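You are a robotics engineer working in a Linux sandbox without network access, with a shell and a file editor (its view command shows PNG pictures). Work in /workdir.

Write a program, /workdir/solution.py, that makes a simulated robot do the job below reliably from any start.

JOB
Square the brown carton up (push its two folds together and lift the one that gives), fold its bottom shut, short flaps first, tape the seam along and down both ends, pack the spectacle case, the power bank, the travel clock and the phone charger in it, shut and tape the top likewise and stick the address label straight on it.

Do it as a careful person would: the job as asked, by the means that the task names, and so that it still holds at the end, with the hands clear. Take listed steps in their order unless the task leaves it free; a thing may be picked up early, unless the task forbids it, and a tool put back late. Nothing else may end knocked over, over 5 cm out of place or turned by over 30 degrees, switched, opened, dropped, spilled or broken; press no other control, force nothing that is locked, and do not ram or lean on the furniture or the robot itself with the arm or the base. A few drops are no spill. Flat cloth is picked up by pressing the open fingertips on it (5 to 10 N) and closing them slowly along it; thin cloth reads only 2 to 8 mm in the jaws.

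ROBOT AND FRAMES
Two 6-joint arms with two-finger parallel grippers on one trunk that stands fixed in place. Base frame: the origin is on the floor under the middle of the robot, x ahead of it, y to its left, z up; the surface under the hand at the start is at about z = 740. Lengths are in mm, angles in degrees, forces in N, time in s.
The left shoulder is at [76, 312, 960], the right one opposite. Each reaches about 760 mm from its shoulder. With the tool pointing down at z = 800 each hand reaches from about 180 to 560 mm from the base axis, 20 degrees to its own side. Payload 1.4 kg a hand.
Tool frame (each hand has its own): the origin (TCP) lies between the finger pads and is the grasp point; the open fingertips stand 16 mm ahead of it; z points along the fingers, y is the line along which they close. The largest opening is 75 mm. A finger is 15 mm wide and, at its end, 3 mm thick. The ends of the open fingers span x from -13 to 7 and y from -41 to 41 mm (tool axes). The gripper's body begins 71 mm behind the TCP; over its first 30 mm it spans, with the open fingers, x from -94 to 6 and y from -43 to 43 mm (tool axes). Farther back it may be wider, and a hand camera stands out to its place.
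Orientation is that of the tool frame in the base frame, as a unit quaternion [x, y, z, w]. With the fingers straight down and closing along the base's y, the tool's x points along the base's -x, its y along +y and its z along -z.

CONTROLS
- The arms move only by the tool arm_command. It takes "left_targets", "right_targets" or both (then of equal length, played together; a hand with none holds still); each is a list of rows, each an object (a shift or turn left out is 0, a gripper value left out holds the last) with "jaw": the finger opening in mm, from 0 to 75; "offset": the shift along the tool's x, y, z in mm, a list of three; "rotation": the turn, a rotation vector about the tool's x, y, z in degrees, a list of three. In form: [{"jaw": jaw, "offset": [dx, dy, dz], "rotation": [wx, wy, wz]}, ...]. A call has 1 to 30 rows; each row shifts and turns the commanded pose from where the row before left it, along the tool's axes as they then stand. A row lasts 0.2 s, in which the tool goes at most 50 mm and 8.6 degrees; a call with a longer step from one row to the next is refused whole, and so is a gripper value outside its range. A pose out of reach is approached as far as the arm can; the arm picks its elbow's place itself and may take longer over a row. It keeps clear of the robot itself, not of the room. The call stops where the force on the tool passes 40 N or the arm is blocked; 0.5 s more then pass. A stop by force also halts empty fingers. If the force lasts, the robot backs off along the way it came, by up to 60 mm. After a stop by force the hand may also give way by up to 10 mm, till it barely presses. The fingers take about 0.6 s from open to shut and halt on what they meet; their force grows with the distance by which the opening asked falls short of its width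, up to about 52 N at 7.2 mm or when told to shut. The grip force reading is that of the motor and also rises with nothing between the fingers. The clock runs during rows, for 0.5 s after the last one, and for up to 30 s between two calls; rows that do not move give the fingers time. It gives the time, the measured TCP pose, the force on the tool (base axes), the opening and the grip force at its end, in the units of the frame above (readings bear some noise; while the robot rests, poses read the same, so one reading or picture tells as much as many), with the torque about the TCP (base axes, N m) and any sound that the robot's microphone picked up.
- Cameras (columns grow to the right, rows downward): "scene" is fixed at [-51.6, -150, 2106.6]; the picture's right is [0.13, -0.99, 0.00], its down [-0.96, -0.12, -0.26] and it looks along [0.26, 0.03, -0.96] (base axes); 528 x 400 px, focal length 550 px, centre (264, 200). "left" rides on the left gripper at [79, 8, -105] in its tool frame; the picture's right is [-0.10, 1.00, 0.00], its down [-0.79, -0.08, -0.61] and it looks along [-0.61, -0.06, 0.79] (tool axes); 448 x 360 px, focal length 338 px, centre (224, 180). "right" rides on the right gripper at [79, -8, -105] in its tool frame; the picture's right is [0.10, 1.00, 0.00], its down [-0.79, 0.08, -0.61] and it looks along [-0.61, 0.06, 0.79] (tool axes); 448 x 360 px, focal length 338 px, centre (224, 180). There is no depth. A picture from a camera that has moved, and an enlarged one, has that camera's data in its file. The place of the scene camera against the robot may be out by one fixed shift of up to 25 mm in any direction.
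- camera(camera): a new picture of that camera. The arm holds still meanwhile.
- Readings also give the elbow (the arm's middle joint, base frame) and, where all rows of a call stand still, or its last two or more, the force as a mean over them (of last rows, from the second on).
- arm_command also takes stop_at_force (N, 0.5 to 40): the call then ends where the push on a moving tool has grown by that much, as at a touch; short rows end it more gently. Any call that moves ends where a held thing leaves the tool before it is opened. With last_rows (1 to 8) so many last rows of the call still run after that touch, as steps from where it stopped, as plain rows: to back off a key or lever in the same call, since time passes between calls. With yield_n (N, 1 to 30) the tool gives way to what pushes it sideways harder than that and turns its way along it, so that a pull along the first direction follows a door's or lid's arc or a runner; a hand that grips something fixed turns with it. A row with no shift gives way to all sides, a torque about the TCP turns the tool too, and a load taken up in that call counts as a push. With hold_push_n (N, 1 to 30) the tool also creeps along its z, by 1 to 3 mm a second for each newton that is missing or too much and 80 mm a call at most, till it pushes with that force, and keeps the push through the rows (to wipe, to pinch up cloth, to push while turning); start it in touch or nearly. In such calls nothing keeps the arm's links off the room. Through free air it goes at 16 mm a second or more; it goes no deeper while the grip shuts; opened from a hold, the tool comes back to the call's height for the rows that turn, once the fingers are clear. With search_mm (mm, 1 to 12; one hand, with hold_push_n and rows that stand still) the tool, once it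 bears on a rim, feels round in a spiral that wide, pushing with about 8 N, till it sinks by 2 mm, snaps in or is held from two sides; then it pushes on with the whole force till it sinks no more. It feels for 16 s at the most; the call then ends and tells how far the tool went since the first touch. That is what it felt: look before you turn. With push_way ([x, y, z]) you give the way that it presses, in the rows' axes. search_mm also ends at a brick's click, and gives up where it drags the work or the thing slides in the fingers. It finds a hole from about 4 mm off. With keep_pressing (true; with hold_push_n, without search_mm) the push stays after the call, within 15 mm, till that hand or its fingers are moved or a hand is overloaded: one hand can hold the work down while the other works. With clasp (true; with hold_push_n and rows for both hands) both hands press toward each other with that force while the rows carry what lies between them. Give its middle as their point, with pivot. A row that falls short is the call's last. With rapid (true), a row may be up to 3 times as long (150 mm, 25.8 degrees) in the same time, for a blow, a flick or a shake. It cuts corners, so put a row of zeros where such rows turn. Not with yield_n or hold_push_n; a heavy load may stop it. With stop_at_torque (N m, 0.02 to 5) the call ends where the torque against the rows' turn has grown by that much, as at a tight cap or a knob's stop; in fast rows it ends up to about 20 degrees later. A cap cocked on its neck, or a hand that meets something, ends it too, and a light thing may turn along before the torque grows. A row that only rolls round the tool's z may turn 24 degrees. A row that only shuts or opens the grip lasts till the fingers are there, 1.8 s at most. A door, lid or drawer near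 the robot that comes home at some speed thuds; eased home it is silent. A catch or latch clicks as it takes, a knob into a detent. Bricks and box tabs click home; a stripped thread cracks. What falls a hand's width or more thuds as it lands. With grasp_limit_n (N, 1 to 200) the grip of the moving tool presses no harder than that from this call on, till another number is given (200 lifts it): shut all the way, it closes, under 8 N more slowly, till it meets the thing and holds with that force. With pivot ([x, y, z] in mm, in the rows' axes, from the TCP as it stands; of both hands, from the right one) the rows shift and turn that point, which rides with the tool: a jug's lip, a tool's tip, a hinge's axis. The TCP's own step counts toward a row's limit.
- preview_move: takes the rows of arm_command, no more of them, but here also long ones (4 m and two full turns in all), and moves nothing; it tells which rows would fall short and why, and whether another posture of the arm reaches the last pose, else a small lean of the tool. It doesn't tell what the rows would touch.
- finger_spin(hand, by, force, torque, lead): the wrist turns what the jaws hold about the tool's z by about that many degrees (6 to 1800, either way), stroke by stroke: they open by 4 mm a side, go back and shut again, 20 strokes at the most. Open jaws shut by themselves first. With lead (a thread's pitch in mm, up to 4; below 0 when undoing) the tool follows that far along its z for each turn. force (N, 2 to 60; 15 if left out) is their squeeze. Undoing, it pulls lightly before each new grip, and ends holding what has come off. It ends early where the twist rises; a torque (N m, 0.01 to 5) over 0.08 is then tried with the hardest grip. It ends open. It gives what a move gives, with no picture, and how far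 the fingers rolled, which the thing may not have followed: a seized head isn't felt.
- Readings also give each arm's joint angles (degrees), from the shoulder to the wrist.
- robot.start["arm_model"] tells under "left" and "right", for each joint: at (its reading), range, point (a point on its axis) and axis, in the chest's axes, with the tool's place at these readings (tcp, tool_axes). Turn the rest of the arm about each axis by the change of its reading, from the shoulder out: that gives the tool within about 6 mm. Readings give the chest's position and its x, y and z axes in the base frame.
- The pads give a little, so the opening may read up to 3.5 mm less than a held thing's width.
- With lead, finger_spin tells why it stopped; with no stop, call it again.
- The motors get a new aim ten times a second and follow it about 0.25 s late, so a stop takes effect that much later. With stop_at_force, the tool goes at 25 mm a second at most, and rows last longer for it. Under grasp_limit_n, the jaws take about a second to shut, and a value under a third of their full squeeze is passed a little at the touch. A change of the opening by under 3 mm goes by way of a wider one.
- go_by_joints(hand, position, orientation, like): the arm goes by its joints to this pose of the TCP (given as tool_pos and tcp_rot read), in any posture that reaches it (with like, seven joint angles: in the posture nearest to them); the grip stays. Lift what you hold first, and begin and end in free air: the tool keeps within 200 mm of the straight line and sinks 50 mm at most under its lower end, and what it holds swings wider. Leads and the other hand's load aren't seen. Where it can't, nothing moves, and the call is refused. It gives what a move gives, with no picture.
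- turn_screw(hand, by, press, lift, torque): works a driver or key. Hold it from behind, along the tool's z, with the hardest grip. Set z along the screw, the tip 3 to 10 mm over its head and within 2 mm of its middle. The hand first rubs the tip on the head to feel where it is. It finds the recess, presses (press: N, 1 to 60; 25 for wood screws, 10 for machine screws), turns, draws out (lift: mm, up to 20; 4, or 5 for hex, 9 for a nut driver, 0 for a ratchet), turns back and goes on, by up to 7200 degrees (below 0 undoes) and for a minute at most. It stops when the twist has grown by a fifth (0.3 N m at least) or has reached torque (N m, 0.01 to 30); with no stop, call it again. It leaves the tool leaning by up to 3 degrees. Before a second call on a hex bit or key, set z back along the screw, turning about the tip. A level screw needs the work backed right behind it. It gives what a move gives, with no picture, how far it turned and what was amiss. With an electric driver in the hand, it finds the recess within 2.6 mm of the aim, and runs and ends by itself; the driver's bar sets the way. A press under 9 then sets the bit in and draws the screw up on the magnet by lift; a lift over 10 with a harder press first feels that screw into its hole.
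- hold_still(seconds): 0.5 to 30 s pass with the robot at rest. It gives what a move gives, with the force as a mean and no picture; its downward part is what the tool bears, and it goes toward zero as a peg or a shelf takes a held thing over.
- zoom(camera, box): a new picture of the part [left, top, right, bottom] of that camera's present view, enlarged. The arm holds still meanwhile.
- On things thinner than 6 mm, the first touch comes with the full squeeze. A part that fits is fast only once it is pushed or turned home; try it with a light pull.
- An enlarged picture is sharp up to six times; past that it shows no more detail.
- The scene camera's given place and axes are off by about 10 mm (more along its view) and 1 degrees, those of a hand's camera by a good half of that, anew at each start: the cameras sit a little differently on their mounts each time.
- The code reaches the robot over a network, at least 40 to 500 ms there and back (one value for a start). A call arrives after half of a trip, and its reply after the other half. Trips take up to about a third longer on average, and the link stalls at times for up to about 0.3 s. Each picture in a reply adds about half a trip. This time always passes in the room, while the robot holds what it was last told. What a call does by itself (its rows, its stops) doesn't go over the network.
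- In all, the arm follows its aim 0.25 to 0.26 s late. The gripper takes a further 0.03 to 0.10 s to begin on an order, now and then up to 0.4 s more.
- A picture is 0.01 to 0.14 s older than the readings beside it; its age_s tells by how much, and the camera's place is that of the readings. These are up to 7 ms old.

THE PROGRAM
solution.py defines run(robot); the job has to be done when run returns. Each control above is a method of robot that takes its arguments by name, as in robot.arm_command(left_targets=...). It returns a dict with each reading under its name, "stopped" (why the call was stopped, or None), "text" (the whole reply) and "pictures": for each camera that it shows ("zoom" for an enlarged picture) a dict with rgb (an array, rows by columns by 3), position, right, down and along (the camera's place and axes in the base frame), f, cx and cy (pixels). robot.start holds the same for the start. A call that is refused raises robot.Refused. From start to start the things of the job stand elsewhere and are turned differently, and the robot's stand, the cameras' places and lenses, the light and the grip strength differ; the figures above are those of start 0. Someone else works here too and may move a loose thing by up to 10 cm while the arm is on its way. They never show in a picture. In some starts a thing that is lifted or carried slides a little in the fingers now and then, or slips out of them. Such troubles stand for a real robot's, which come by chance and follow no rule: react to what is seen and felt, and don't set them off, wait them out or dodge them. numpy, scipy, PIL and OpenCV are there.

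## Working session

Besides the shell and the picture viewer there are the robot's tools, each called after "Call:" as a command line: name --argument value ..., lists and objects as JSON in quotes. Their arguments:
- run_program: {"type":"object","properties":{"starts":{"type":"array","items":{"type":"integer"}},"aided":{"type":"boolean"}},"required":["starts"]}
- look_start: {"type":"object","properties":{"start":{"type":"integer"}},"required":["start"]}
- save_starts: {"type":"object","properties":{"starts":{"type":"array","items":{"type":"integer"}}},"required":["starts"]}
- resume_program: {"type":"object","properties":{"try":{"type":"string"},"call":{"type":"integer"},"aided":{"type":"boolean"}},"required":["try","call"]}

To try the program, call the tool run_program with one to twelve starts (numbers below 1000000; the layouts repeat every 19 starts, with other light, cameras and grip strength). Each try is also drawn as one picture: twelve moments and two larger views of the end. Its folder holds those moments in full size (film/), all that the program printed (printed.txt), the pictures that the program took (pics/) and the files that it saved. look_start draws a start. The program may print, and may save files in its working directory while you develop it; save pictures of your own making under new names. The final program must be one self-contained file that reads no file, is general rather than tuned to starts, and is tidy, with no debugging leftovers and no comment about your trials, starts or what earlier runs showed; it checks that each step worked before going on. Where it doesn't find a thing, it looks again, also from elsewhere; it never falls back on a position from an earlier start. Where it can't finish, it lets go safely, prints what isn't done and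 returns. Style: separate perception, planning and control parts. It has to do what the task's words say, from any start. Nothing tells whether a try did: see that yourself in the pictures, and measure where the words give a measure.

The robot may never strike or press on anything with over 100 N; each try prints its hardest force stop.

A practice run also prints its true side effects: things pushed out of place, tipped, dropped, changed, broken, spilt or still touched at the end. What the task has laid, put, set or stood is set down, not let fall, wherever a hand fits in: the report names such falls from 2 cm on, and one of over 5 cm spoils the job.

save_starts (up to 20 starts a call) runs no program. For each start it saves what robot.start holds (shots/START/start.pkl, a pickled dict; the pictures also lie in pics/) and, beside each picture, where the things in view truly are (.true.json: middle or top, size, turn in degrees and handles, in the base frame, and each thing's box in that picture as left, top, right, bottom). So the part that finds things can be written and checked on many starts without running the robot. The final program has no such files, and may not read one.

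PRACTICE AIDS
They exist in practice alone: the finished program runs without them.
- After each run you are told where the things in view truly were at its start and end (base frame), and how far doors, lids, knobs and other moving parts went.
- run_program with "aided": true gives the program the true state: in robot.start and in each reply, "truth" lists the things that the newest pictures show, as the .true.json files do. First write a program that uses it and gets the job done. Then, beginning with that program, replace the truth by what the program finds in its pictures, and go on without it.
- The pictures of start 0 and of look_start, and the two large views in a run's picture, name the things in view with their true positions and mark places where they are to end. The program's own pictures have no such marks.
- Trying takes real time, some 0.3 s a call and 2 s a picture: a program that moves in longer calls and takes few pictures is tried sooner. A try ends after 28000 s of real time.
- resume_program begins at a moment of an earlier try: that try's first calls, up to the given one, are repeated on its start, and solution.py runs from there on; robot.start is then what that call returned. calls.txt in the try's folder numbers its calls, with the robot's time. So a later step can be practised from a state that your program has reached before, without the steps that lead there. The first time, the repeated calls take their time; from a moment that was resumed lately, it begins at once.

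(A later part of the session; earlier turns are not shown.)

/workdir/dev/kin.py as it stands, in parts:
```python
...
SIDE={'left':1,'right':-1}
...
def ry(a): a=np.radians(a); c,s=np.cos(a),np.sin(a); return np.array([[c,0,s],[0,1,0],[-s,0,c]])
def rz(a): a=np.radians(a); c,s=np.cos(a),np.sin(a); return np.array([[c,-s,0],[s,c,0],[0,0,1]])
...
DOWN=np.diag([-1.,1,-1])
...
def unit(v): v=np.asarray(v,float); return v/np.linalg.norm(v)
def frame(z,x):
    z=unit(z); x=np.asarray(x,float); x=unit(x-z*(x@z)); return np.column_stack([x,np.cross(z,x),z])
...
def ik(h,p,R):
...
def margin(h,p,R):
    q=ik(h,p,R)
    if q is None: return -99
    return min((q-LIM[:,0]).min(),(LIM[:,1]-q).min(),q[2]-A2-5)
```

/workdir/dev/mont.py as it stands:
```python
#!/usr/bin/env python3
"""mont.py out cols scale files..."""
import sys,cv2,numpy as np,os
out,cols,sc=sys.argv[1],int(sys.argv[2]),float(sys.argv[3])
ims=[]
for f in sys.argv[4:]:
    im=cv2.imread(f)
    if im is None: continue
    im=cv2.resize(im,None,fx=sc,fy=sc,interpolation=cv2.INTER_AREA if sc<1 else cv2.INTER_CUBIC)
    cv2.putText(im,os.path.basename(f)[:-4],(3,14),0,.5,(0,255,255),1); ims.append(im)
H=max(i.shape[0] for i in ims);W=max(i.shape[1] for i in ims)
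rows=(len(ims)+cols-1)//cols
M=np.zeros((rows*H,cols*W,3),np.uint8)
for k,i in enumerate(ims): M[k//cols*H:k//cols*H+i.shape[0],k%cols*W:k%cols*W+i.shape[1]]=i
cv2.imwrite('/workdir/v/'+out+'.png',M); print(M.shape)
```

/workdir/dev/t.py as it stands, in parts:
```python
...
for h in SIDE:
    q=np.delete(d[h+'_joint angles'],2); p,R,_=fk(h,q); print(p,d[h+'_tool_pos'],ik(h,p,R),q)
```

View /workdir/v/a.png

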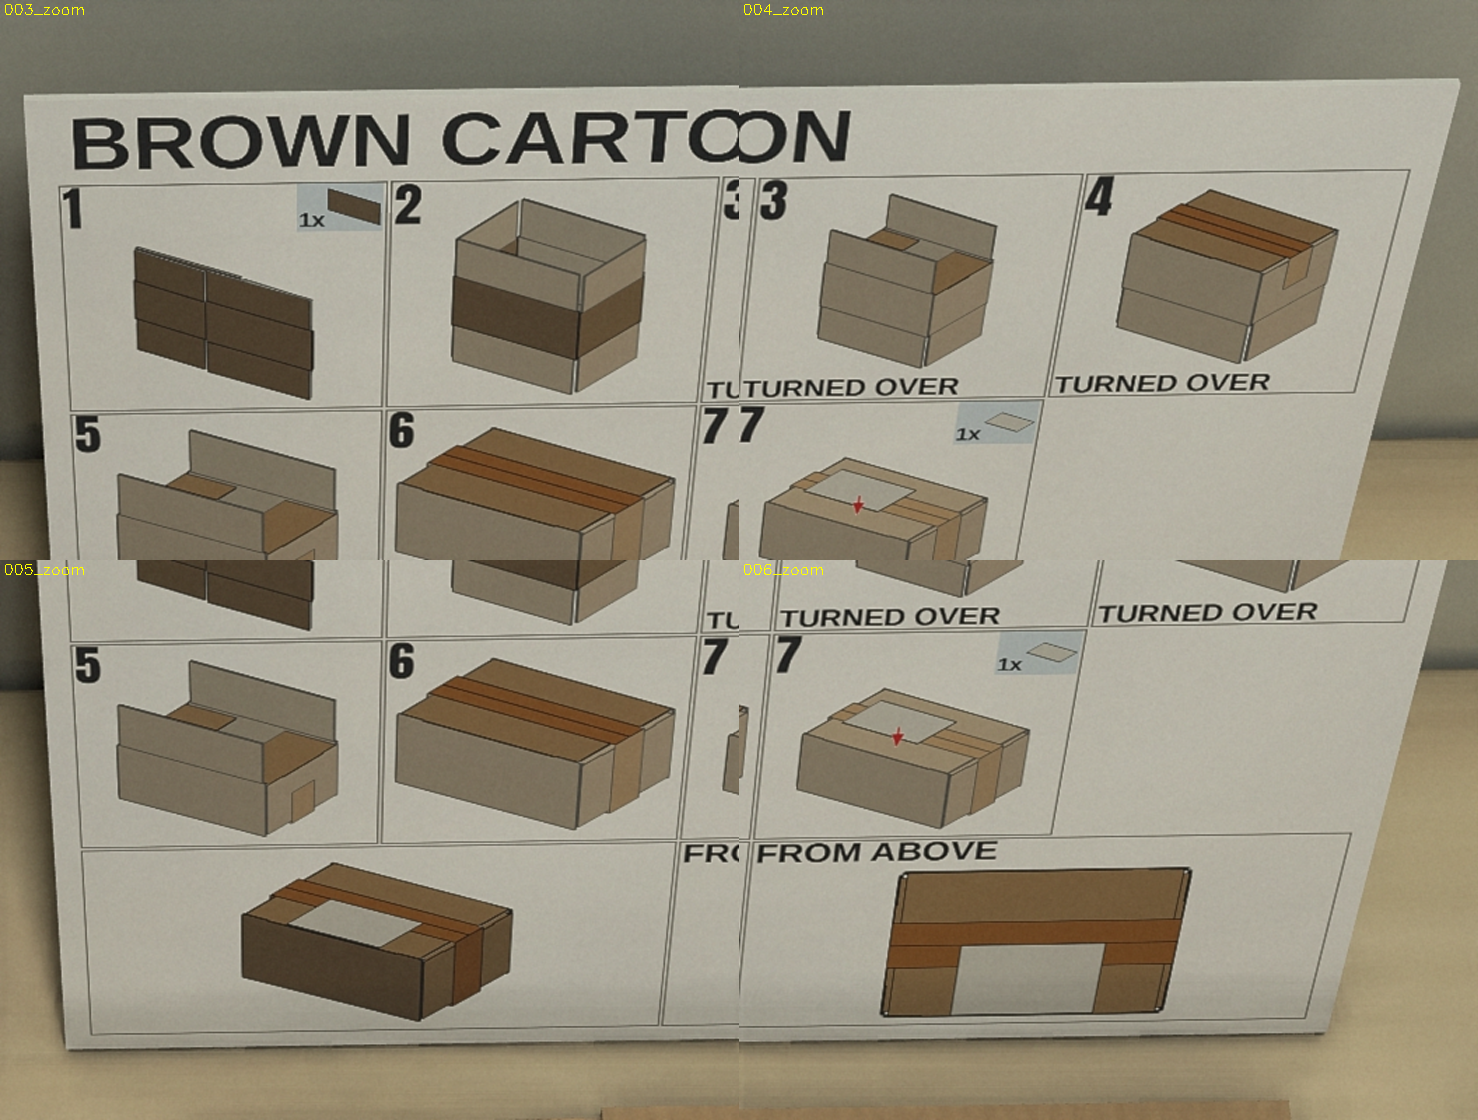

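View /workdir/v/b.png

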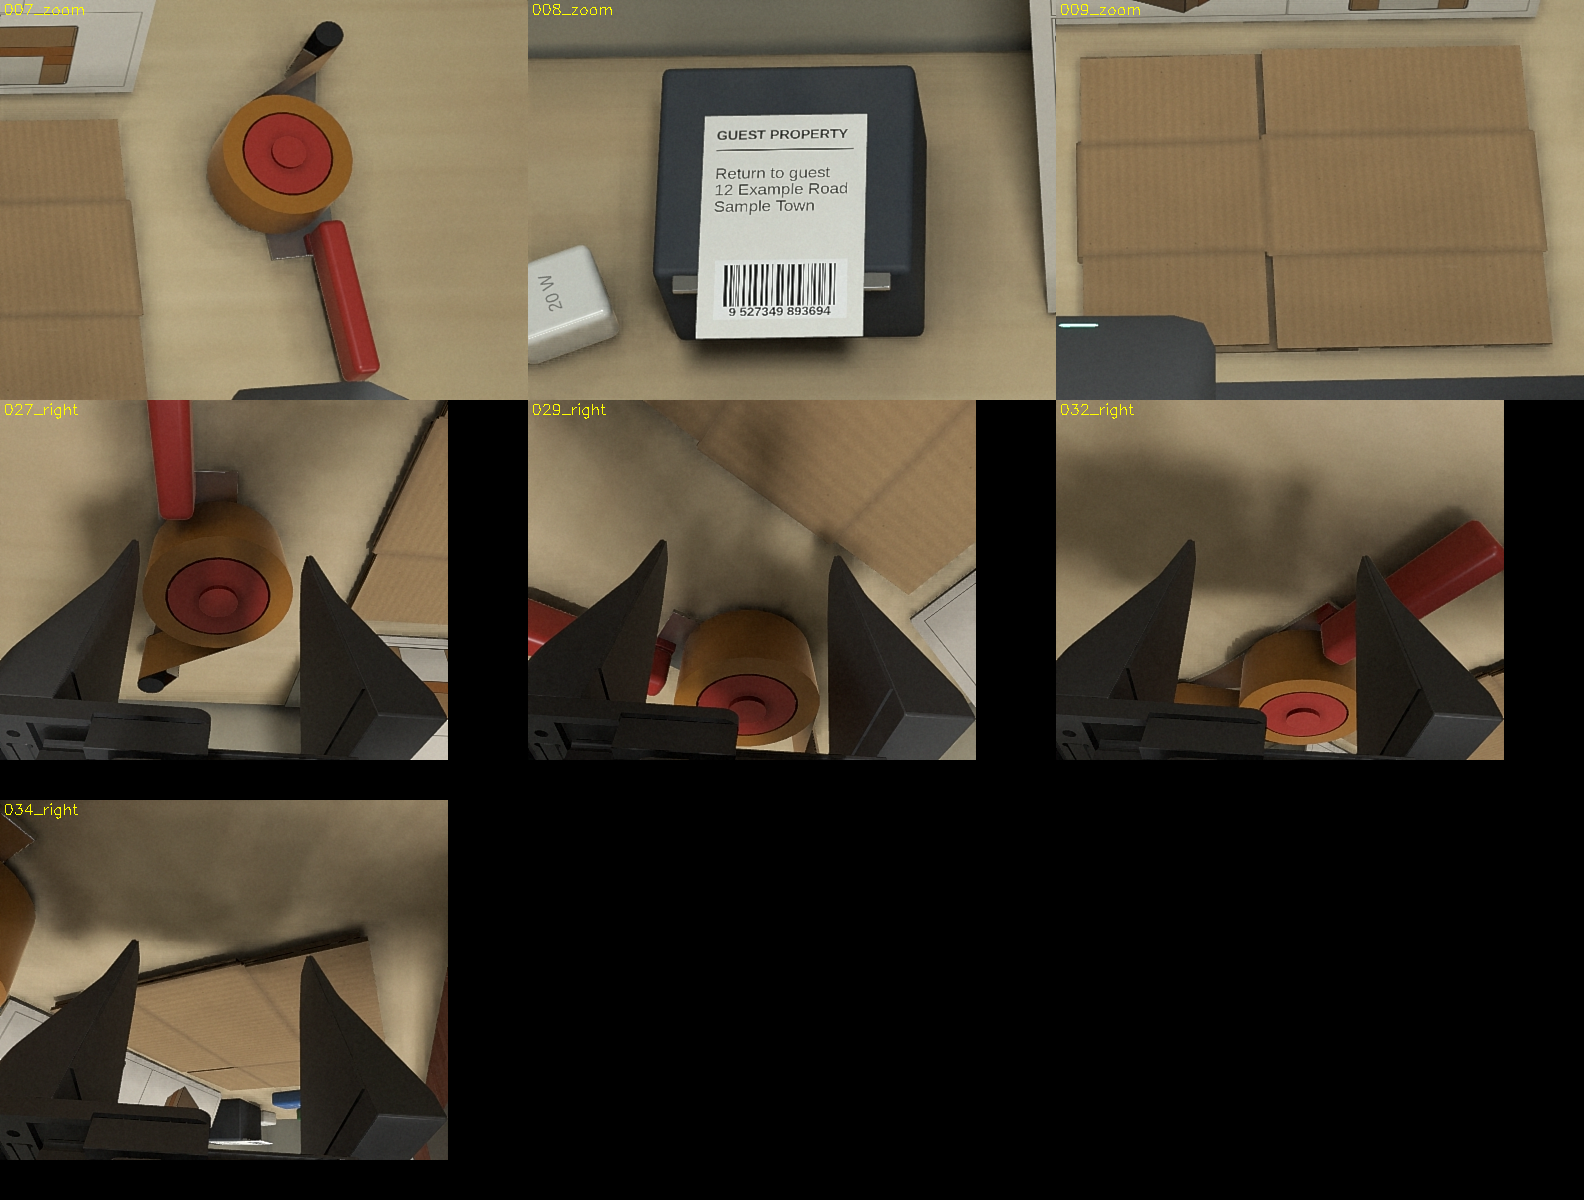

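```bash
cd /workdir; cat > dev/lab.py <<'EOF'
"""experiment helpers (development only)"""
from kin import *
import json,time,pickle,os,cv2
np.set_printoptions(precision=1,suppress=True,linewidth=170)
def A(*v): return np.array(v,float)
def proj(p,X):
    d=np.array(X,float)-p['position']; z=d@p['along']
    return np.stack([p['cx']+p['f']*(d@p['right'])/z, p['cy']+p['f']*(d@p['down'])/z],-1)
def rv(R): return np.degrees(Rot.from_matrix(R).as_rotvec())
def rot(v): return Rot.from_rotvec(np.radians(v)).as_matrix()
class Lab:
    def __init__(s,robot):
        s.r=robot; s.last=robot.start; s.truth={}; s.t0=time.time(); s.f=open('log.txt','w'); s.hist=[]; s.n=0
        s.cmd={h:s.pose(h) for h in SIDE} if 'left_tool_pos' in s.last else {}
        s.take(robot.start)
    def restore(s,run,call):
        H=pickle.load(open(f'/workdir/runs/{run}/hist.pkl','rb'))
        e=[e for e in H if e['n']==call][-1]; s.cmd=dict(e['cmd']); s.n=call; s.truth=dict(e['truth']); s.last=e['last']
        s.hist=[e for e in H if e['n']<=call]
    def log(s,*a): print(*a,file=s.f,flush=True)
    def take(s,r):
        if 'left_tool_pos' in r: s.last={k:v for k,v in r.items() if k not in('pictures','truth')}
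        for t in r.get('truth') or []: s.truth[t['name'].replace('brown carton ','')]=dict(t,n=s.n)
        s.hist.append(dict(n=s.n,cmd=dict(s.cmd),truth=dict(s.truth),last=s.last))
        return r
    def done(s):
        pickle.dump(s.hist,open('hist.pkl','wb')); print('real',round(time.time()-s.t0),'calls',s.n)
    def call(s,name,**kw):
        r=getattr(s.r,name)(**kw); s.n+=1; return s.take(r)
    def pose(s,h): return np.array(s.last[h+'_tool_pos']),Rot.from_quat(s.last[h+'_tcp_rot']).as_matrix()
    def st(s,h):
        p,R=s.pose(h); c,C=s.cmd[h]
        return f"{h[0]} p{p} e{p-c} r{rv(R@C.T)} F{A(*s.last[h+'_force'])} w{s.last[h+'_width']}"
    def extra(s):
        return ' | '.join(l for l in s.last['text'].split('\n') if not l.startswith(('left_','right_','chest','clock','left joints','right joints')))
    def ang(s):
        o=[]
        for k,t in s.truth.items():
            if 'now' in t and t['n']==s.n: o.append(''.join(w[0] for w in k.split())+':%d'%t['now'])
        t=s.truth.get('brown carton')
        return ' '.join(sorted(o))+(f" C{t['centre']} y{t['yaw']} t{t['tilt']}" if t and t['n']==s.n else '')
    def gj(s,h,p,R):
        old=s.cmd[h]; s.cmd[h]=(np.array(p,float),R)
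        try: r=s.call('go_by_joints',hand=h,position=list(map(float,p)),orientation=Rot.from_matrix(R).as_quat().tolist())
        except s.r.Refused as e: s.cmd[h]=old; print('gj refused',h,p,ik(h,p,R),e); return None
        s.log(s.n,'gj',s.st(h),s.extra()); return r
    def go(s,left=None,right=None,step=30,turn=7,wait=0,**kw):
        """left/right: list of (p,R[,jaw]) way points, played together"""
        W={h:(w if isinstance(w,list) else [w]) for h,w in(('left',left),('right',right)) if w is not None}
        rows={h:[] for h in W}; poses={h:[] for h in W}; cur=dict(s.cmd); worst={h:99 for h in W}
        for k in range(len(next(iter(W.values())))):
            n=1
            for h in W: n=max(n,int(np.ceil(max(np.linalg.norm(W[h][k][0]-cur[h][0])/step,np.linalg.norm(rv(cur[h][1].T@W[h][k][1]))/turn))))
            for h in W:
                p0,R0_=cur[h]; w=W[h][k]; d=rv(R0_.T@w[1]); pp,RR=p0,R0_
                for i in range(1,n+1):
                    p=p0+(np.array(w[0],float)-p0)*i/n; R=R0_@rot(d*i/n)
                    row={'offset':(RR.T@(p-pp)).tolist(),'rotation':(d/n).tolist()}
                    if len(w)>2: row['jaw']=w[2]
                    rows[h].append(row); poses[h].append((p,R)); pp,RR=p,R
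                    m=margin(h,p,R)
                    if m<min(0,worst[h]): worst[h]=m; bad=(h,p,ik(h,p,R))
                cur[h]=(pp,RR)
        if min(worst.values())<0: print('UNREACH',s.n+1,bad)
        for h in W: rows[h]+=[{'offset':[0,0,0]}]*wait; poses[h]+=[poses[h][-1]]*wait
        N=len(rows[h])
        for a in range(0,N,30):
            for h in W: s.cmd[h]=poses[h][min(N,a+30)-1]
            r=s.call('arm_command',**{h+'_targets':rows[h][a:a+30] for h in W},**kw)
            s.log(s.n,' ; '.join(s.st(h) for h in W),s.ang(),s.extra())
            if r['stopped']:
                print(s.n,'STOP',r['stopped'])
                for h in W: s.cmd[h]=s.pose(h)
                s.hist[-1]['cmd']=dict(s.cmd)
                break
        return r
    def mv(s,h,p=None,R=None,jaw=None,d=None,**kw):
        p=s.cmd[h][0] if p is None else np.array(p,float); R=s.cmd[h][1] if R is None else R
        if d is not None: p=p+d
        return s.go(**{h:(p,R) if jaw is None else (p,R,jaw)},**kw)
    def jaw(s,h,w,**kw):
        r=s.call('arm_command',**{h+'_targets':[{'jaw':w}]},**kw); s.log(s.n,'jaw',s.st(h),s.last[h+'_grip_force'],s.ang(),s.extra()); return r
    def cam(s,c): return s.call('camera',camera=c)['pictures'][c]
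    def zoomat(s,X,rad,scene=None):
        p=scene or s.scene; u=proj(p,X); k=rad*p['f']/np.linalg.norm(np.array(X)-p['position'])
        b=[max(0,u[0]-k*1.32),max(0,u[1]-k),min(528,u[0]+k*1.32),min(400,u[1]+k)]
        return s.call('zoom',camera='scene',box=[int(v) for v in b])['pictures']['zoom']
def lab(start,resume=None):
    def deco(fn):
        def run(robot):
            L=Lab(robot); L.scene=pickle.load(open(f'/workdir/shots/{start}/start.pkl','rb'))['pictures']['scene']
            if resume: L.restore(*resume)
            try: fn(L)
            finally: L.done()
        return run
    return deco
EOF
cat > solution.py <<'EOF'
import sys; sys.path.insert(0,'/workdir/dev')
from lab import *
@lab(9)
def run(L):
    h='right'
    L.zoomat([490,-545,770],60)
    R=rz(8)@DOWN
    L.gj(h,[320,-563,860],R)
    L.cam(h)
    L.mv(h,[320,-563,765],step=15)
    L.jaw(h,0); L.cam(h)
    L.mv(h,d=[0,0,100],step=15); L.cam(h)
    L.zoomat([380,-545,870],200)
    R2=rz(90)@DOWN
    L.mv(h,[330,-450,900],R2)
    L.gj('left',[330,0,930],rz(-90)@ry(-45)@DOWN)
    L.mv(h,[330,-350,900],R2)
    L.cam('left')
    L.cam('scene')
    L.zoomat([340,-170,900],60)
    for a in (45,85):
        L.mv(h,[420,-350,950],ry(-a)@R2); L.zoomat([420,-170,950],70); L.cam('left')
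    print(L.truth.get('red tape gun'))
EOF
```

```text
(no output)
```

Call:
run_program --starts '[9]' --aided true

```text
start 9: the program ran to its end; ended at 21 s after 21 calls; force stops 0; side effects: lost gun is still touched; picture: runs/006_start9/film.png
truly, at the start (base frame, mm): spectacle case middle [219.0, 194.0, 757.0], turned 149.0 degrees; brown carton inside top [295.0, -145.0, 818.0], turned -90.0 degrees; power bank middle [363.0, 45.0, 751.0], turned 102.0 degrees; travel clock middle [380.0, 220.0, 753.0], turned 115.0 degrees; phone charger middle [497.0, 243.0, 754.0], turned 21.0 degrees; address label middle [510.0, 120.0, 815.0], turned -90.0 degrees; brown carton left bottom flap middle [255.0, -110.0, 748.0], turned to 0.0 degrees (shut 90.0, open 0.0); brown carton left wall middle [340.0, -110.0, 748.0], turned to 2.0 degrees (shut 90.0, open 0.0); brown carton front bottom flap middle [251.0, -145.0, 742.0], turned to 0.0 degrees (shut 90.0, open 0.0); brown carton left top flap middle [425.0, -110.0, 748.0], turned to 0.0 degrees (shut 90.0, open 0.0); brown carton back wall middle [340.0, -295.0, 751.0], turned to 178.0 degrees (shut 90.0, open 0.0); brown carton back bottom flap middle [251.0, -295.0, 751.0], turned to 0.0 degrees (shut 90.0, open 0.0); brown carton front top flap middle [429.0, -145.0, 742.0], turned to 0.0 degrees (shut 90.0, open 0.0); brown carton back top flap middle [429.0, -295.0, 751.0], turned to 0.0 degrees (shut 90.0, open 0.0); carton leaflet middle [569.0, -210.0, 883.0], turned -90.0 degrees; label feeder middle [536.0, 120.0, 777.0], turned -90.0 degrees
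truly, at the end (base frame, mm): spectacle case middle [219.0, 194.0, 757.0], turned 149.0 degrees; brown carton inside top [295.0, -145.0, 818.0], turned -90.0 degrees; power bank middle [363.0, 45.0, 751.0], turned 102.0 degrees; travel clock middle [380.0, 220.0, 753.0], turned 115.0 degrees; phone charger middle [497.0, 243.0, 754.0], turned 21.0 degrees; address label middle [510.0, 120.0, 815.0], turned -90.0 degrees; red tape gun middle [413.0, -291.0, 898.0], turned 89.0 degrees; brown carton back top flap middle [429.0, -295.0, 751.0], turned to 0.0 degrees (shut 90.0, open 0.0); brown carton back wall middle [340.0, -295.0, 751.0], turned to 178.0 degrees (shut 90.0, open 0.0); carton leaflet middle [569.0, -210.0, 883.0], turned -90.0 degrees; brown carton left wall middle [340.0, -110.0, 748.0], turned to 2.0 degrees (shut 90.0, open 0.0); brown carton left bottom flap middle [255.0, -110.0, 748.0], turned to 0.0 degrees (shut 90.0, open 0.0); brown carton left top flap middle [425.0, -110.0, 748.0], turned to 0.0 degrees (shut 90.0, open 0.0); brown carton back bottom flap middle [251.0, -295.0, 751.0], turned to 0.0 degrees (shut 90.0, open 0.0); brown carton front bottom flap middle [251.0, -145.0, 742.0], turned to 0.0 degrees (shut 90.0, open 0.0); brown carton front top flap middle [429.0, -145.0, 742.0], turned to 0.0 degrees (shut 90.0, open 0.0)
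truly, parts that move: brown carton left bottom flap turns from 90 (shut) to 0 (open) degrees: 0 at the start, 0 to 0 on the way, 0 at the end; brown carton left wall turns from 90 (shut) to 0 (open) degrees: 2 at the start, 2 to 2 on the way, 2 at the end; brown carton front bottom flap turns from 90 (shut) to 0 (open) degrees: 0 at the start, 0 to 0 on the way, 0 at the end; brown carton left top flap turns from 90 (shut) to 0 (open) degrees: 0 at the start, 0 to 0 on the way, 0 at the end; brown carton back wall turns from 90 (shut) to 0 (open) degrees: 178 at the start, 178 to 178 on the way, 178 at the end; brown carton back bottom flap turns from 90 (shut) to 0 (open) degrees: 0 at the start, 0 to 0 on the way, 0 at the end; brown carton front top flap turns from 90 (shut) to 0 (open) degrees: 0 at the start, 0 to 0 on the way, 0 at the end; brown carton back top flap turns from 90 (shut) to 0 (open) degrees: 0 at the start, 0 to 0 on the way, 0 at the end
{'name': 'red tape gun', 'centre': [413.0, -291.0, 898.0], 'size': [307.0, 125.0, 58.0], 'yaw': 89.0, 'tilt': 78, 'foot_top_z': [824.0, 971.0], 'handles': [[415.0, -384.0, 919.0]], 'n': 21}
real 21 calls 21
```

```bash
cd /workdir; R=$(ls -d runs/* | tail -1); cat $R/log.txt; dev/mont.py a 3 1 $(ls $R/pics/*.png | tail -n +4)
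```

```text
2 gj r p[ 318.4 -564.1  863.8] e[-1.6 -1.1  3.8] r[-0.8 -0.1 -0.5] F[0.  1.  1.3] w74.9 
4 r p[ 321.  -567.6  770.9] e[ 1.  -4.6  5.9] r[-1.1 -0.3 -0.4] F[-0.4 -1.2  2.4] w74.9 bbf:0 btf:0 bw:178 fbf:0 rtf:0 rw:2 
5 jaw r p[ 320.9 -567.4  769.8] e[ 0.9 -4.4  4.8] r[-1.  -0.4 -0.5] F[-3.5  2.9  2.4] w22.1 54.2 bbf:0 btf:0 bw:178 fbf:0 rtf:0 rw:2 
7 r p[ 311.7 -559.6  847. ] e[ -8.3   3.4 -18. ] r[ 1.5  2.6 -0.5] F[ 4.3 -3.3 -6.9] w21.8 bbf:0 btf:0 bw:178 fbf:0 rtf:0 rw:2 
10 r p[ 329.8 -454.8  893.5] e[-0.2 -4.8 -6.5] r[-0.5  0.8 -0.9] F[ 5.8 -2.1 -2.6] w21.8 bbf:0 btf:0 bw:178 fbf:0 lw:2 rbf:0 rtf:0 rw:2 
11 gj l p[331.7   0.2 935. ] e[1.7 0.2 5. ] r[-0.3 -0.3  0.6] F[-2.2  1.6  0.9] w74.9 
12 r p[ 329.9 -352.8  894. ] e[-0.1 -2.8 -6. ] r[-0.4  0.9 -0.2] F[ 2.7 -1.5 -4.8] w21.8 bbf:0 btf:0 bw:178 lbf:0 ltf:0 lw:2 rbf:0 rtf:0 rw:2 
16 r p[ 406.1 -354.   929.3] e[-13.9  -4.  -20.7] r[-1.1  5.4 -0.5] F[ 1.2 -0.6 -2.3] w21.8 btf:0 bw:178 lbf:0 ltf:0 lw:2 rbf:0 rtf:0 rw:2 
19 r p[ 414.8 -349.9  922.5] e[ -5.2   0.1 -27.5] r[-1.   6.5 -0.2] F[ 1.4 -1.6  3.7] w21.8 btf:0 bw:178 lbf:0 ltf:0 lw:2 rbf:0 rtf:0 rw:2 
(1600, 1584, 3)
```

View /workdir/v/a.png

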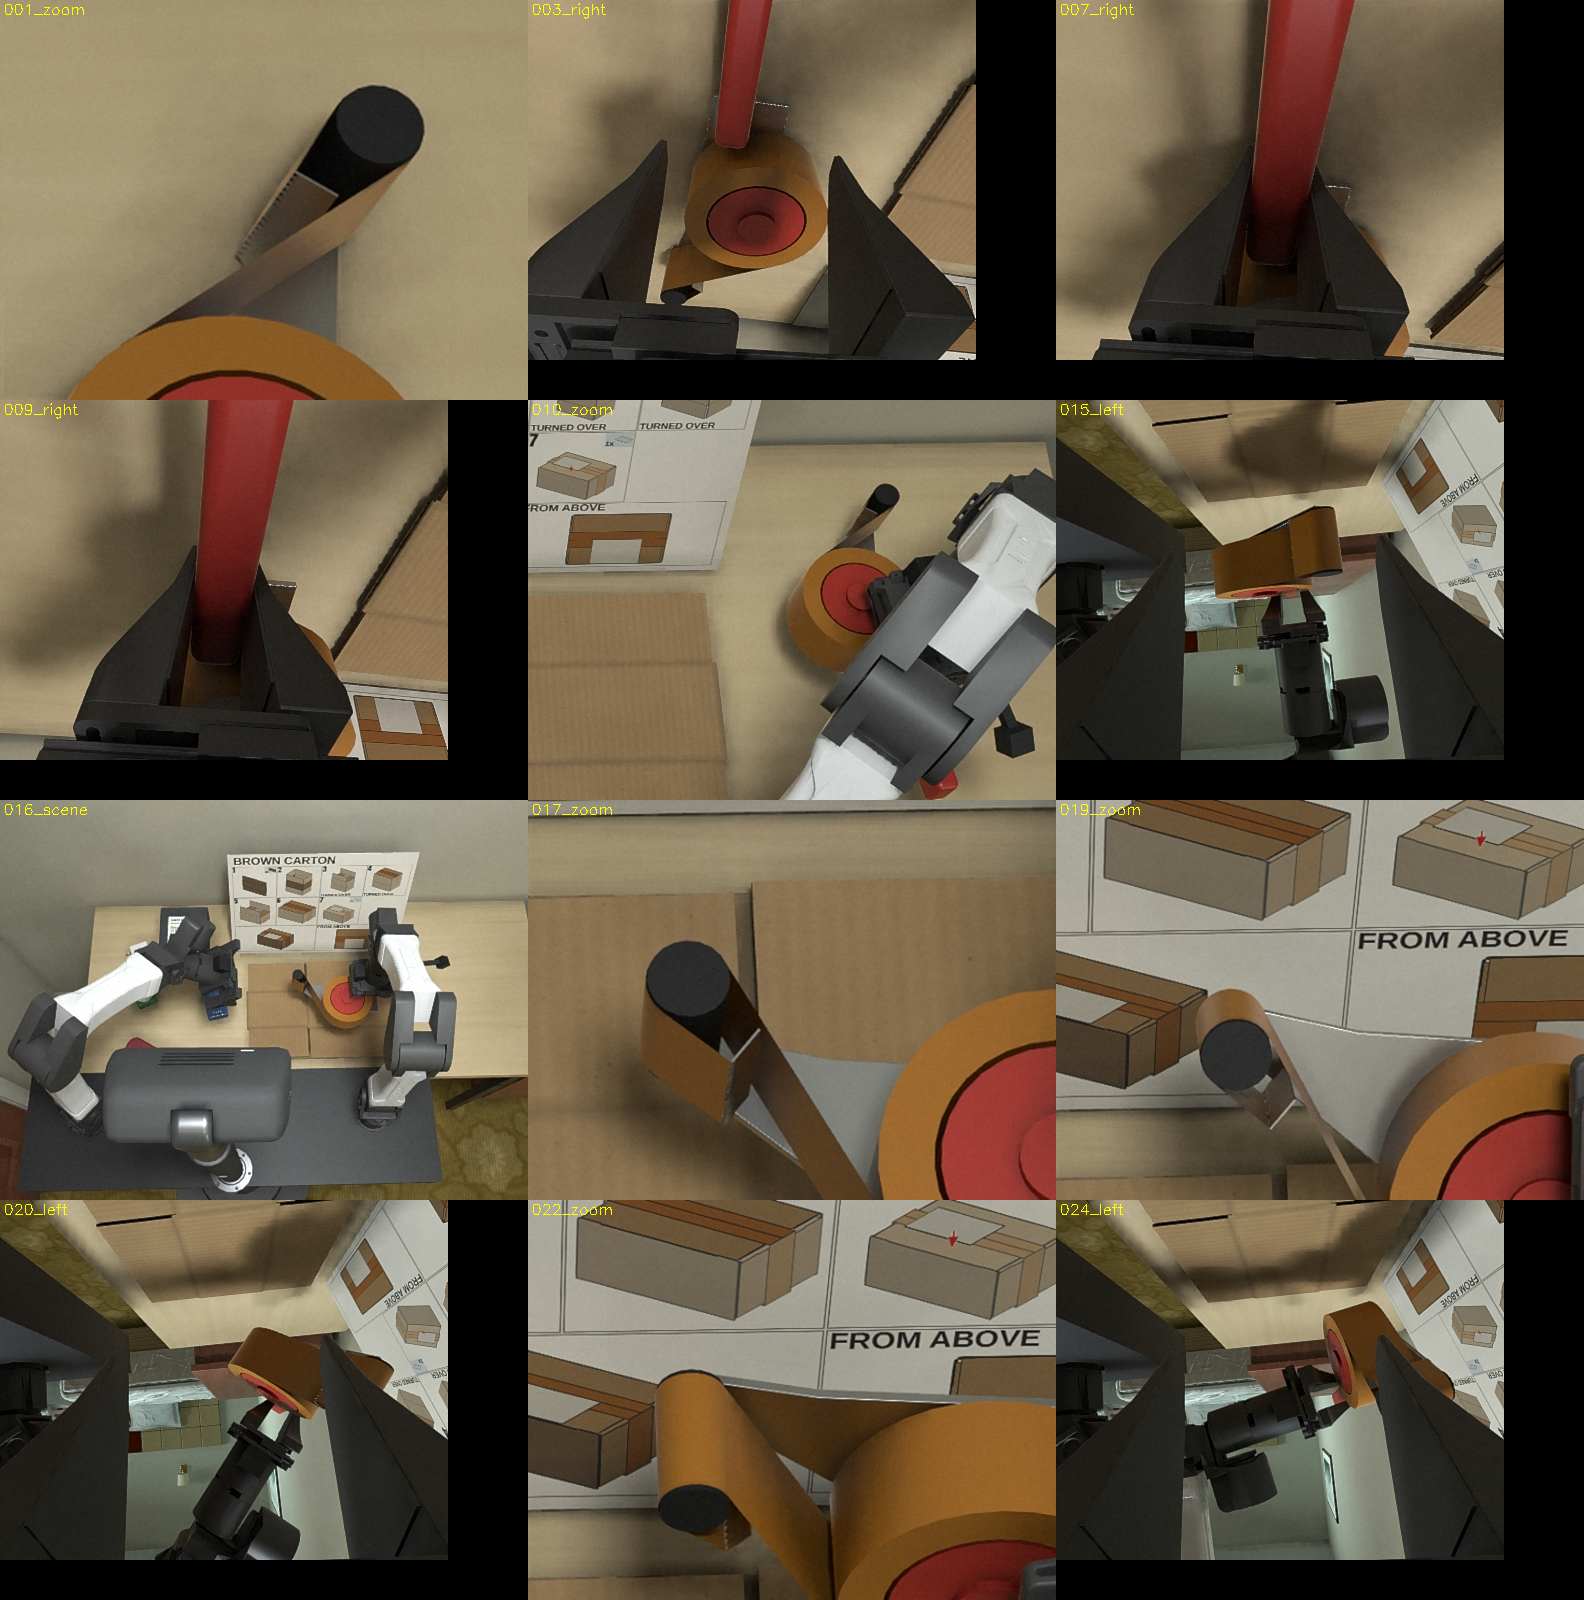

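```bash
cd /workdir; cat > solution.py <<'EOF'
import sys; sys.path.insert(0,'/workdir/dev')
from lab import *
@lab(9)
def run(L):
    h='right'
    P=A(400,20,1080); v=unit(P-A(0,100,0)-L.scene['position'])
    z=unit(np.cross(np.cross(v,[0.3,1,0]),v))
    for x in (np.cross(v,z),v):
        R=frame(z,x); L.gj(h,P,R); L.zoomat(P+R@[-10,0,-90],135); print(L.n,L.st(h))
    L.jaw(h,0); L.zoomat(P+R@[-10,0,-90],135)
    L.jaw(h,70)
    # squaring
    RL=rz(-90)@ry(-25)@DOWN   # camera to the left, pointing right
    RR=rz(90)@ry(-10)@DOWN
    L.gj('right',[340,-425,860],RR); L.gj('left',[340,-15,860],RL)
    L.go(left=([340,-15,756],RL,70),right=([340,-425,754],RR),step=15)
    L.cam('left');L.cam('right')
    L.go(left=([340,-24,756],RL,70),right=([340,-408,754],RR),step=5)
    L.zoomat([340,-220,760],220)
    for th in (10,25,45,70,90):
        a=np.radians(th)
        L.mv('right',[340,-258-150*np.cos(a),754+146*np.sin(a)],step=8); L.zoomat([340,-220,760],220)
EOF
```

```text
(no output)
```

Call:
run_program --starts '[9]' --aided true

```text
start 9: the program ran to its end; ended at 25 s after 24 calls; force stops 0; side effects: lost carton left is still touched; picture: runs/007_start9/film.png
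truly, at the start (base frame, mm): spectacle case middle [219.0, 194.0, 757.0], turned 149.0 degrees; brown carton inside top [295.0, -145.0, 818.0], turned -90.0 degrees; power bank middle [363.0, 45.0, 751.0], turned 102.0 degrees; travel clock middle [380.0, 220.0, 753.0], turned 115.0 degrees; phone charger middle [497.0, 243.0, 754.0], turned 21.0 degrees; address label middle [510.0, 120.0, 815.0], turned -90.0 degrees; brown carton left bottom flap middle [255.0, -110.0, 748.0], turned to 0.0 degrees (shut 90.0, open 0.0); brown carton left wall middle [340.0, -110.0, 748.0], turned to 2.0 degrees (shut 90.0, open 0.0); brown carton front bottom flap middle [251.0, -145.0, 742.0], turned to 0.0 degrees (shut 90.0, open 0.0); brown carton left top flap middle [425.0, -110.0, 748.0], turned to 0.0 degrees (shut 90.0, open 0.0); brown carton back wall middle [340.0, -295.0, 751.0], turned to 178.0 degrees (shut 90.0, open 0.0); brown carton back bottom flap middle [251.0, -295.0, 751.0], turned to 0.0 degrees (shut 90.0, open 0.0); brown carton front top flap middle [429.0, -145.0, 742.0], turned to 0.0 degrees (shut 90.0, open 0.0); brown carton back top flap middle [429.0, -295.0, 751.0], turned to 0.0 degrees (shut 90.0, open 0.0); carton leaflet middle [569.0, -210.0, 883.0], turned -90.0 degrees; label feeder middle [536.0, 120.0, 777.0], turned -90.0 degrees
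truly, at the end (base frame, mm): brown carton middle [336.0, -142.0, 742.0], turned -89.0 degrees; spectacle case middle [219.0, 194.0, 757.0], turned 149.0 degrees; brown carton inside top [291.0, -143.0, 818.0], turned -89.0 degrees; power bank middle [363.0, 45.0, 751.0], turned 102.0 degrees; travel clock middle [380.0, 220.0, 753.0], turned 115.0 degrees; phone charger middle [497.0, 243.0, 754.0], turned 21.0 degrees; address label middle [510.0, 120.0, 815.0], turned -90.0 degrees; brown carton left wall middle [335.0, -107.0, 748.0], turned to 2.0 degrees (shut 90.0, open 0.0); brown carton left top flap middle [420.0, -105.0, 748.0], turned to 0.0 degrees (shut 90.0, open 0.0); brown carton left bottom flap middle [250.0, -109.0, 748.0], turned to 0.0 degrees (shut 90.0, open 0.0); brown carton back wall middle [339.0, -292.0, 751.0], turned to 178.0 degrees (shut 90.0, open 0.0); brown carton front top flap middle [425.0, -140.0, 742.0], turned to 0.0 degrees (shut 90.0, open 0.0); brown carton front bottom flap middle [247.0, -144.0, 742.0], turned to 0.0 degrees (shut 90.0, open 0.0); brown carton back bottom flap middle [251.0, -294.0, 751.0], turned to 0.0 degrees (shut 90.0, open 0.0); brown carton back top flap middle [428.0, -290.0, 751.0], turned to 0.0 degrees (shut 90.0, open 0.0); carton leaflet middle [569.0, -210.0, 883.0], turned -90.0 degrees
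truly, parts that move: brown carton left bottom flap turns from 90 (shut) to 0 (open) degrees: 0 at the start, 0 to 0 on the way, 0 at the end; brown carton left wall turns from 90 (shut) to 0 (open) degrees: 2 at the start, 2 to 2 on the way, 2 at the end; brown carton front bottom flap turns from 90 (shut) to 0 (open) degrees: 0 at the start, 0 to 0 on the way, 0 at the end; brown carton left top flap turns from 90 (shut) to 0 (open) degrees: 0 at the start, 0 to 0 on the way, 0 at the end; brown carton back wall turns from 90 (shut) to 0 (open) degrees: 178 at the start, 178 to 178 on the way, 178 at the end; brown carton back bottom flap turns from 90 (shut) to 0 (open) degrees: 0 at the start, 0 to 0 on the way, 0 at the end; brown carton front top flap turns from 90 (shut) to 0 (open) degrees: 0 at the start, 0 to 0 on the way, 0 at the end; brown carton back top flap turns from 90 (shut) to 0 (open) degrees: 0 at the start, 0 to 0 on the way, 0 at the end
gj refused right [ 400.   20. 1080.] [  32.9   10.8  140.4  -68.8   47.  -112.3] it found no way there; nothing moved
1 r p[ 296.3 -154.5  975.6] e[0. 0. 0.] r[0. 0. 0.] F[-0.3 -0.4 -0.4] w74.9
3 r p[ 405.    19.  1077.3] e[ 5.  -1.  -2.7] r[-0.2  1.1 -0.8] F[4.5 1.1 0. ] w74.9
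real 19 calls 23
```

```bash
cd /workdir; R=$(ls -d runs/* | tail -1); cat $R/log.txt; dev/mont.py a 3 0.9 $(ls $R/pics/*.png | tail -n +4)
```

```text
2 gj r p[ 405.    19.  1077.3] e[ 5.  -1.  -2.7] r[-0.2  1.1 -0.8] F[4.5 1.1 0. ] w74.9 
4 jaw r p[ 403.3   19.7 1078.1] e[ 3.3 -0.3 -1.9] r[-0.2  0.5 -0.3] F[ 2.3  0.3 -0.3] w0.0 39.7 btf:0 fbf:0 ftf:0 lbf:0 ltf:0 lw:2 
6 jaw r p[ 402.9   19.8 1078.3] e[ 2.9 -0.2 -1.7] r[-0.1  0.5 -0.3] F[ 3.4  1.1 -0.5] w70.3 0.0 btf:0 fbf:0 ftf:0 lbf:0 ltf:0 lw:2 
7 gj r p[ 338.6 -421.9  859.6] e[-1.4  3.1 -0.4] r[ 0.1  0.  -0.1] F[ 0.1  0.1 -0.4] w70.3 
8 gj l p[338.6 -13.2 862. ] e[-1.4  1.8  2. ] r[-0.1  0.1  0.2] F[-4.8  4.1 -0.6] w74.9 
9 l p[341.4 -17.8 762.6] e[ 1.4 -2.8  6.6] r[-0.5 -0.1  0.2] F[-1.1  0.   2.9] w70.1 ; r p[ 343.4 -426.1  758.9] e[ 3.4 -1.1  4.9] r[-0.2 -0.9 -0.3] F[0.5 0.8 2.7] w70.3 bbf:0 btf:0 bw:178 fbf:0 ftf:0 lbf:0 ltf:0 lw:2 
12 l p[340.1 -20.8 758.3] e[0.1 3.2 2.3] r[-0.2  0.2  0.1] F[-2.   2.5  1.5] w70.1 ; r p[ 342.9 -421.2  757.8] e[  2.9 -13.2   3.8] r[-2.5 -0.5 -0.4] F[ 2.3 -5.1  1.2] w70.3 btf:0 bw:178 lbf:0 ltf:0 lw:2 rbf:0 rtf:0 rw:2 C[340.0, -144.0, 743.0] y-90.0 t1 
14 r p[ 336.8 -408.3  775.3] e[-3.2 -2.6 -4.1] r[-0.5  0.7 -0. ] F[-0.5 -1.5 -2. ] w70.3 bbf:0 btf:0 bw:178 lbf:0 ltf:0 lw:2 rbf:0 rtf:0 rw:2 C[336.0, -142.0, 742.0] y-89.0 t0 
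16 r p[ 335.9 -395.5  811.6] e[-4.1 -1.6 -4.1] r[-0.3  0.8 -0. ] F[ 0.1 -0.5 -1.8] w70.3 bbf:0 btf:0 bw:178 lbf:0 ltf:0 lw:2 rbf:0 rtf:0 rw:2 C[336.0, -142.0, 742.0] y-89.0 t0 
18 r p[ 336.9 -366.7  852.2] e[-3.1 -2.6 -5. ] r[-0.4  0.8 -0. ] F[-0.9 -1.1 -2.5] w70.3 bbf:0 bw:178 ftf:0 lbf:0 ltf:0 lw:2 rbf:0 rtf:0 rw:2 C[336.0, -142.0, 742.0] y-89.0 t0 
20 r p[ 337.6 -312.7  886.4] e[-2.4 -3.4 -4.8] r[-0.3  0.7 -0. ] F[-0.2 -0.8 -2.3] w70.3 bbf:0 btf:0 bw:178 fbf:0 ftf:0 lbf:0 ltf:0 lw:2 rw:2 C[336.0, -142.0, 742.0] y-89.0 t0 
22 r p[ 337.4 -260.5  896.3] e[-2.6 -2.5 -3.7] r[-0.1  0.5 -0. ] F[-1.1 -1.1 -2.3] w70.3 bbf:0 btf:0 bw:178 fbf:0 ftf:0 lbf:0 ltf:0 lw:2 rw:2 C[336.0, -142.0, 742.0] y-89.0 t0 
(1440, 1425, 3)
```

View /workdir/v/a.png

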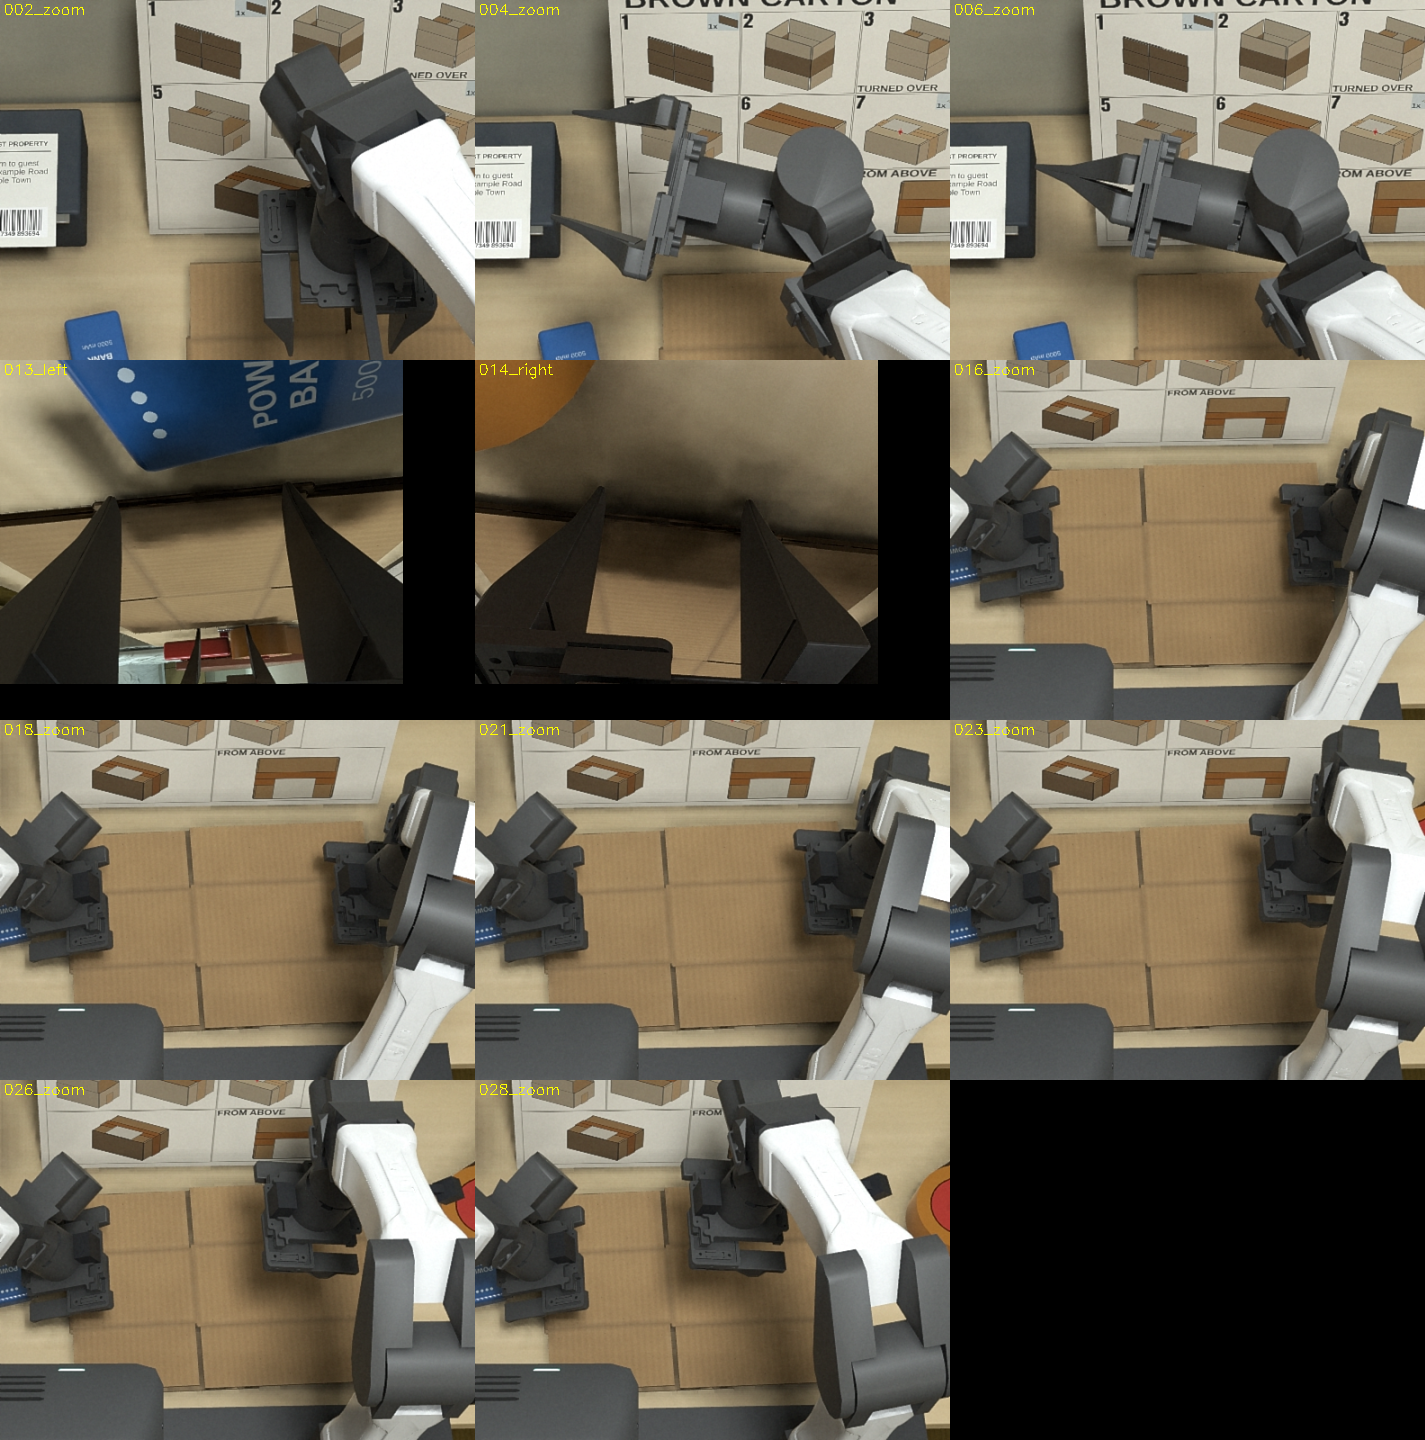

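```bash
cd /workdir; cat > solution.py <<'EOF'
import sys; sys.path.insert(0,'/workdir/dev')
from lab import *
@lab(2)
def run(L):
    h='right'
    P=A(400,-380,900); v=unit(P+A(0,0,90)-L.scene['position'])
    z=unit(np.cross(np.cross(v,[0.3,0,-1]),v)); R=frame(z,np.cross(v,z)); L.gj(h,P,R);L.jaw(h,0); L.zoomat(P+R@[-10,0,-90],135); print(L.n,L.st(h))
    RL=rx(-45)@DOWN
    RR=rx(45)@DOWN
    L.gj('right',[340,-435,860],RR); L.gj('left',[340,-5,860],RL)
    L.go(left=([340,-5,744],RL,0),right=([340,-435,744],RR),step=15)
    L.go(left=([340,-24,746],RL),right=([340,-414,746],RR),step=5)
    L.cam('right')
    L.go(left=([340,-30,750],RL),right=([340,-400,752],RR),step=5)
    L.cam('right')
    for th in (10,25,45,70,90,70,45,25,10):
        a=np.radians(th)
        L.mv('right',[340,-258-140*np.cos(a),754+140*np.sin(a)],step=8)
        if th in(25,90): L.cam('scene')
EOF
cat > dev/show.sh <<'EOF'
#!/bin/bash
# show.sh cols scale [log tail]
cd /workdir; R=$(ls -d runs/* | tail -1); tail -n ${3:-100} $R/log.txt; dev/mont.py a ${1:-3} ${2:-0.8} $(ls $R/pics/*.png | grep -v /000_)
EOF
chmod +x dev/show.sh
python3 - <<'EOF'
import re
s=open('/workdir/dev/lab.py').read()
s=s.replace("if 'now' in t and t['n']==s.n:","if 'now' in t and t['n']==s.n and abs(t['now'])>1:")
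s=s.replace("""return f"{h[0]} p{p} e{p-c} r{rv(R@C.T)} F{A(*s.last[h+'_force'])} w{s.last[h+'_width']}\"""","""I=lambda v:','.join('%.0f'%x for x in np.round(v)+0.)
        return f"{h[0]} p{I(p)} e{I(p-c)} r{I(rv(R@C.T))} F{I(s.last[h+'_force'])} w{s.last[h+'_width']:.0f}\"""")
open('/workdir/dev/lab.py','w').write(s)
EOF
```

```text
(no output)
```

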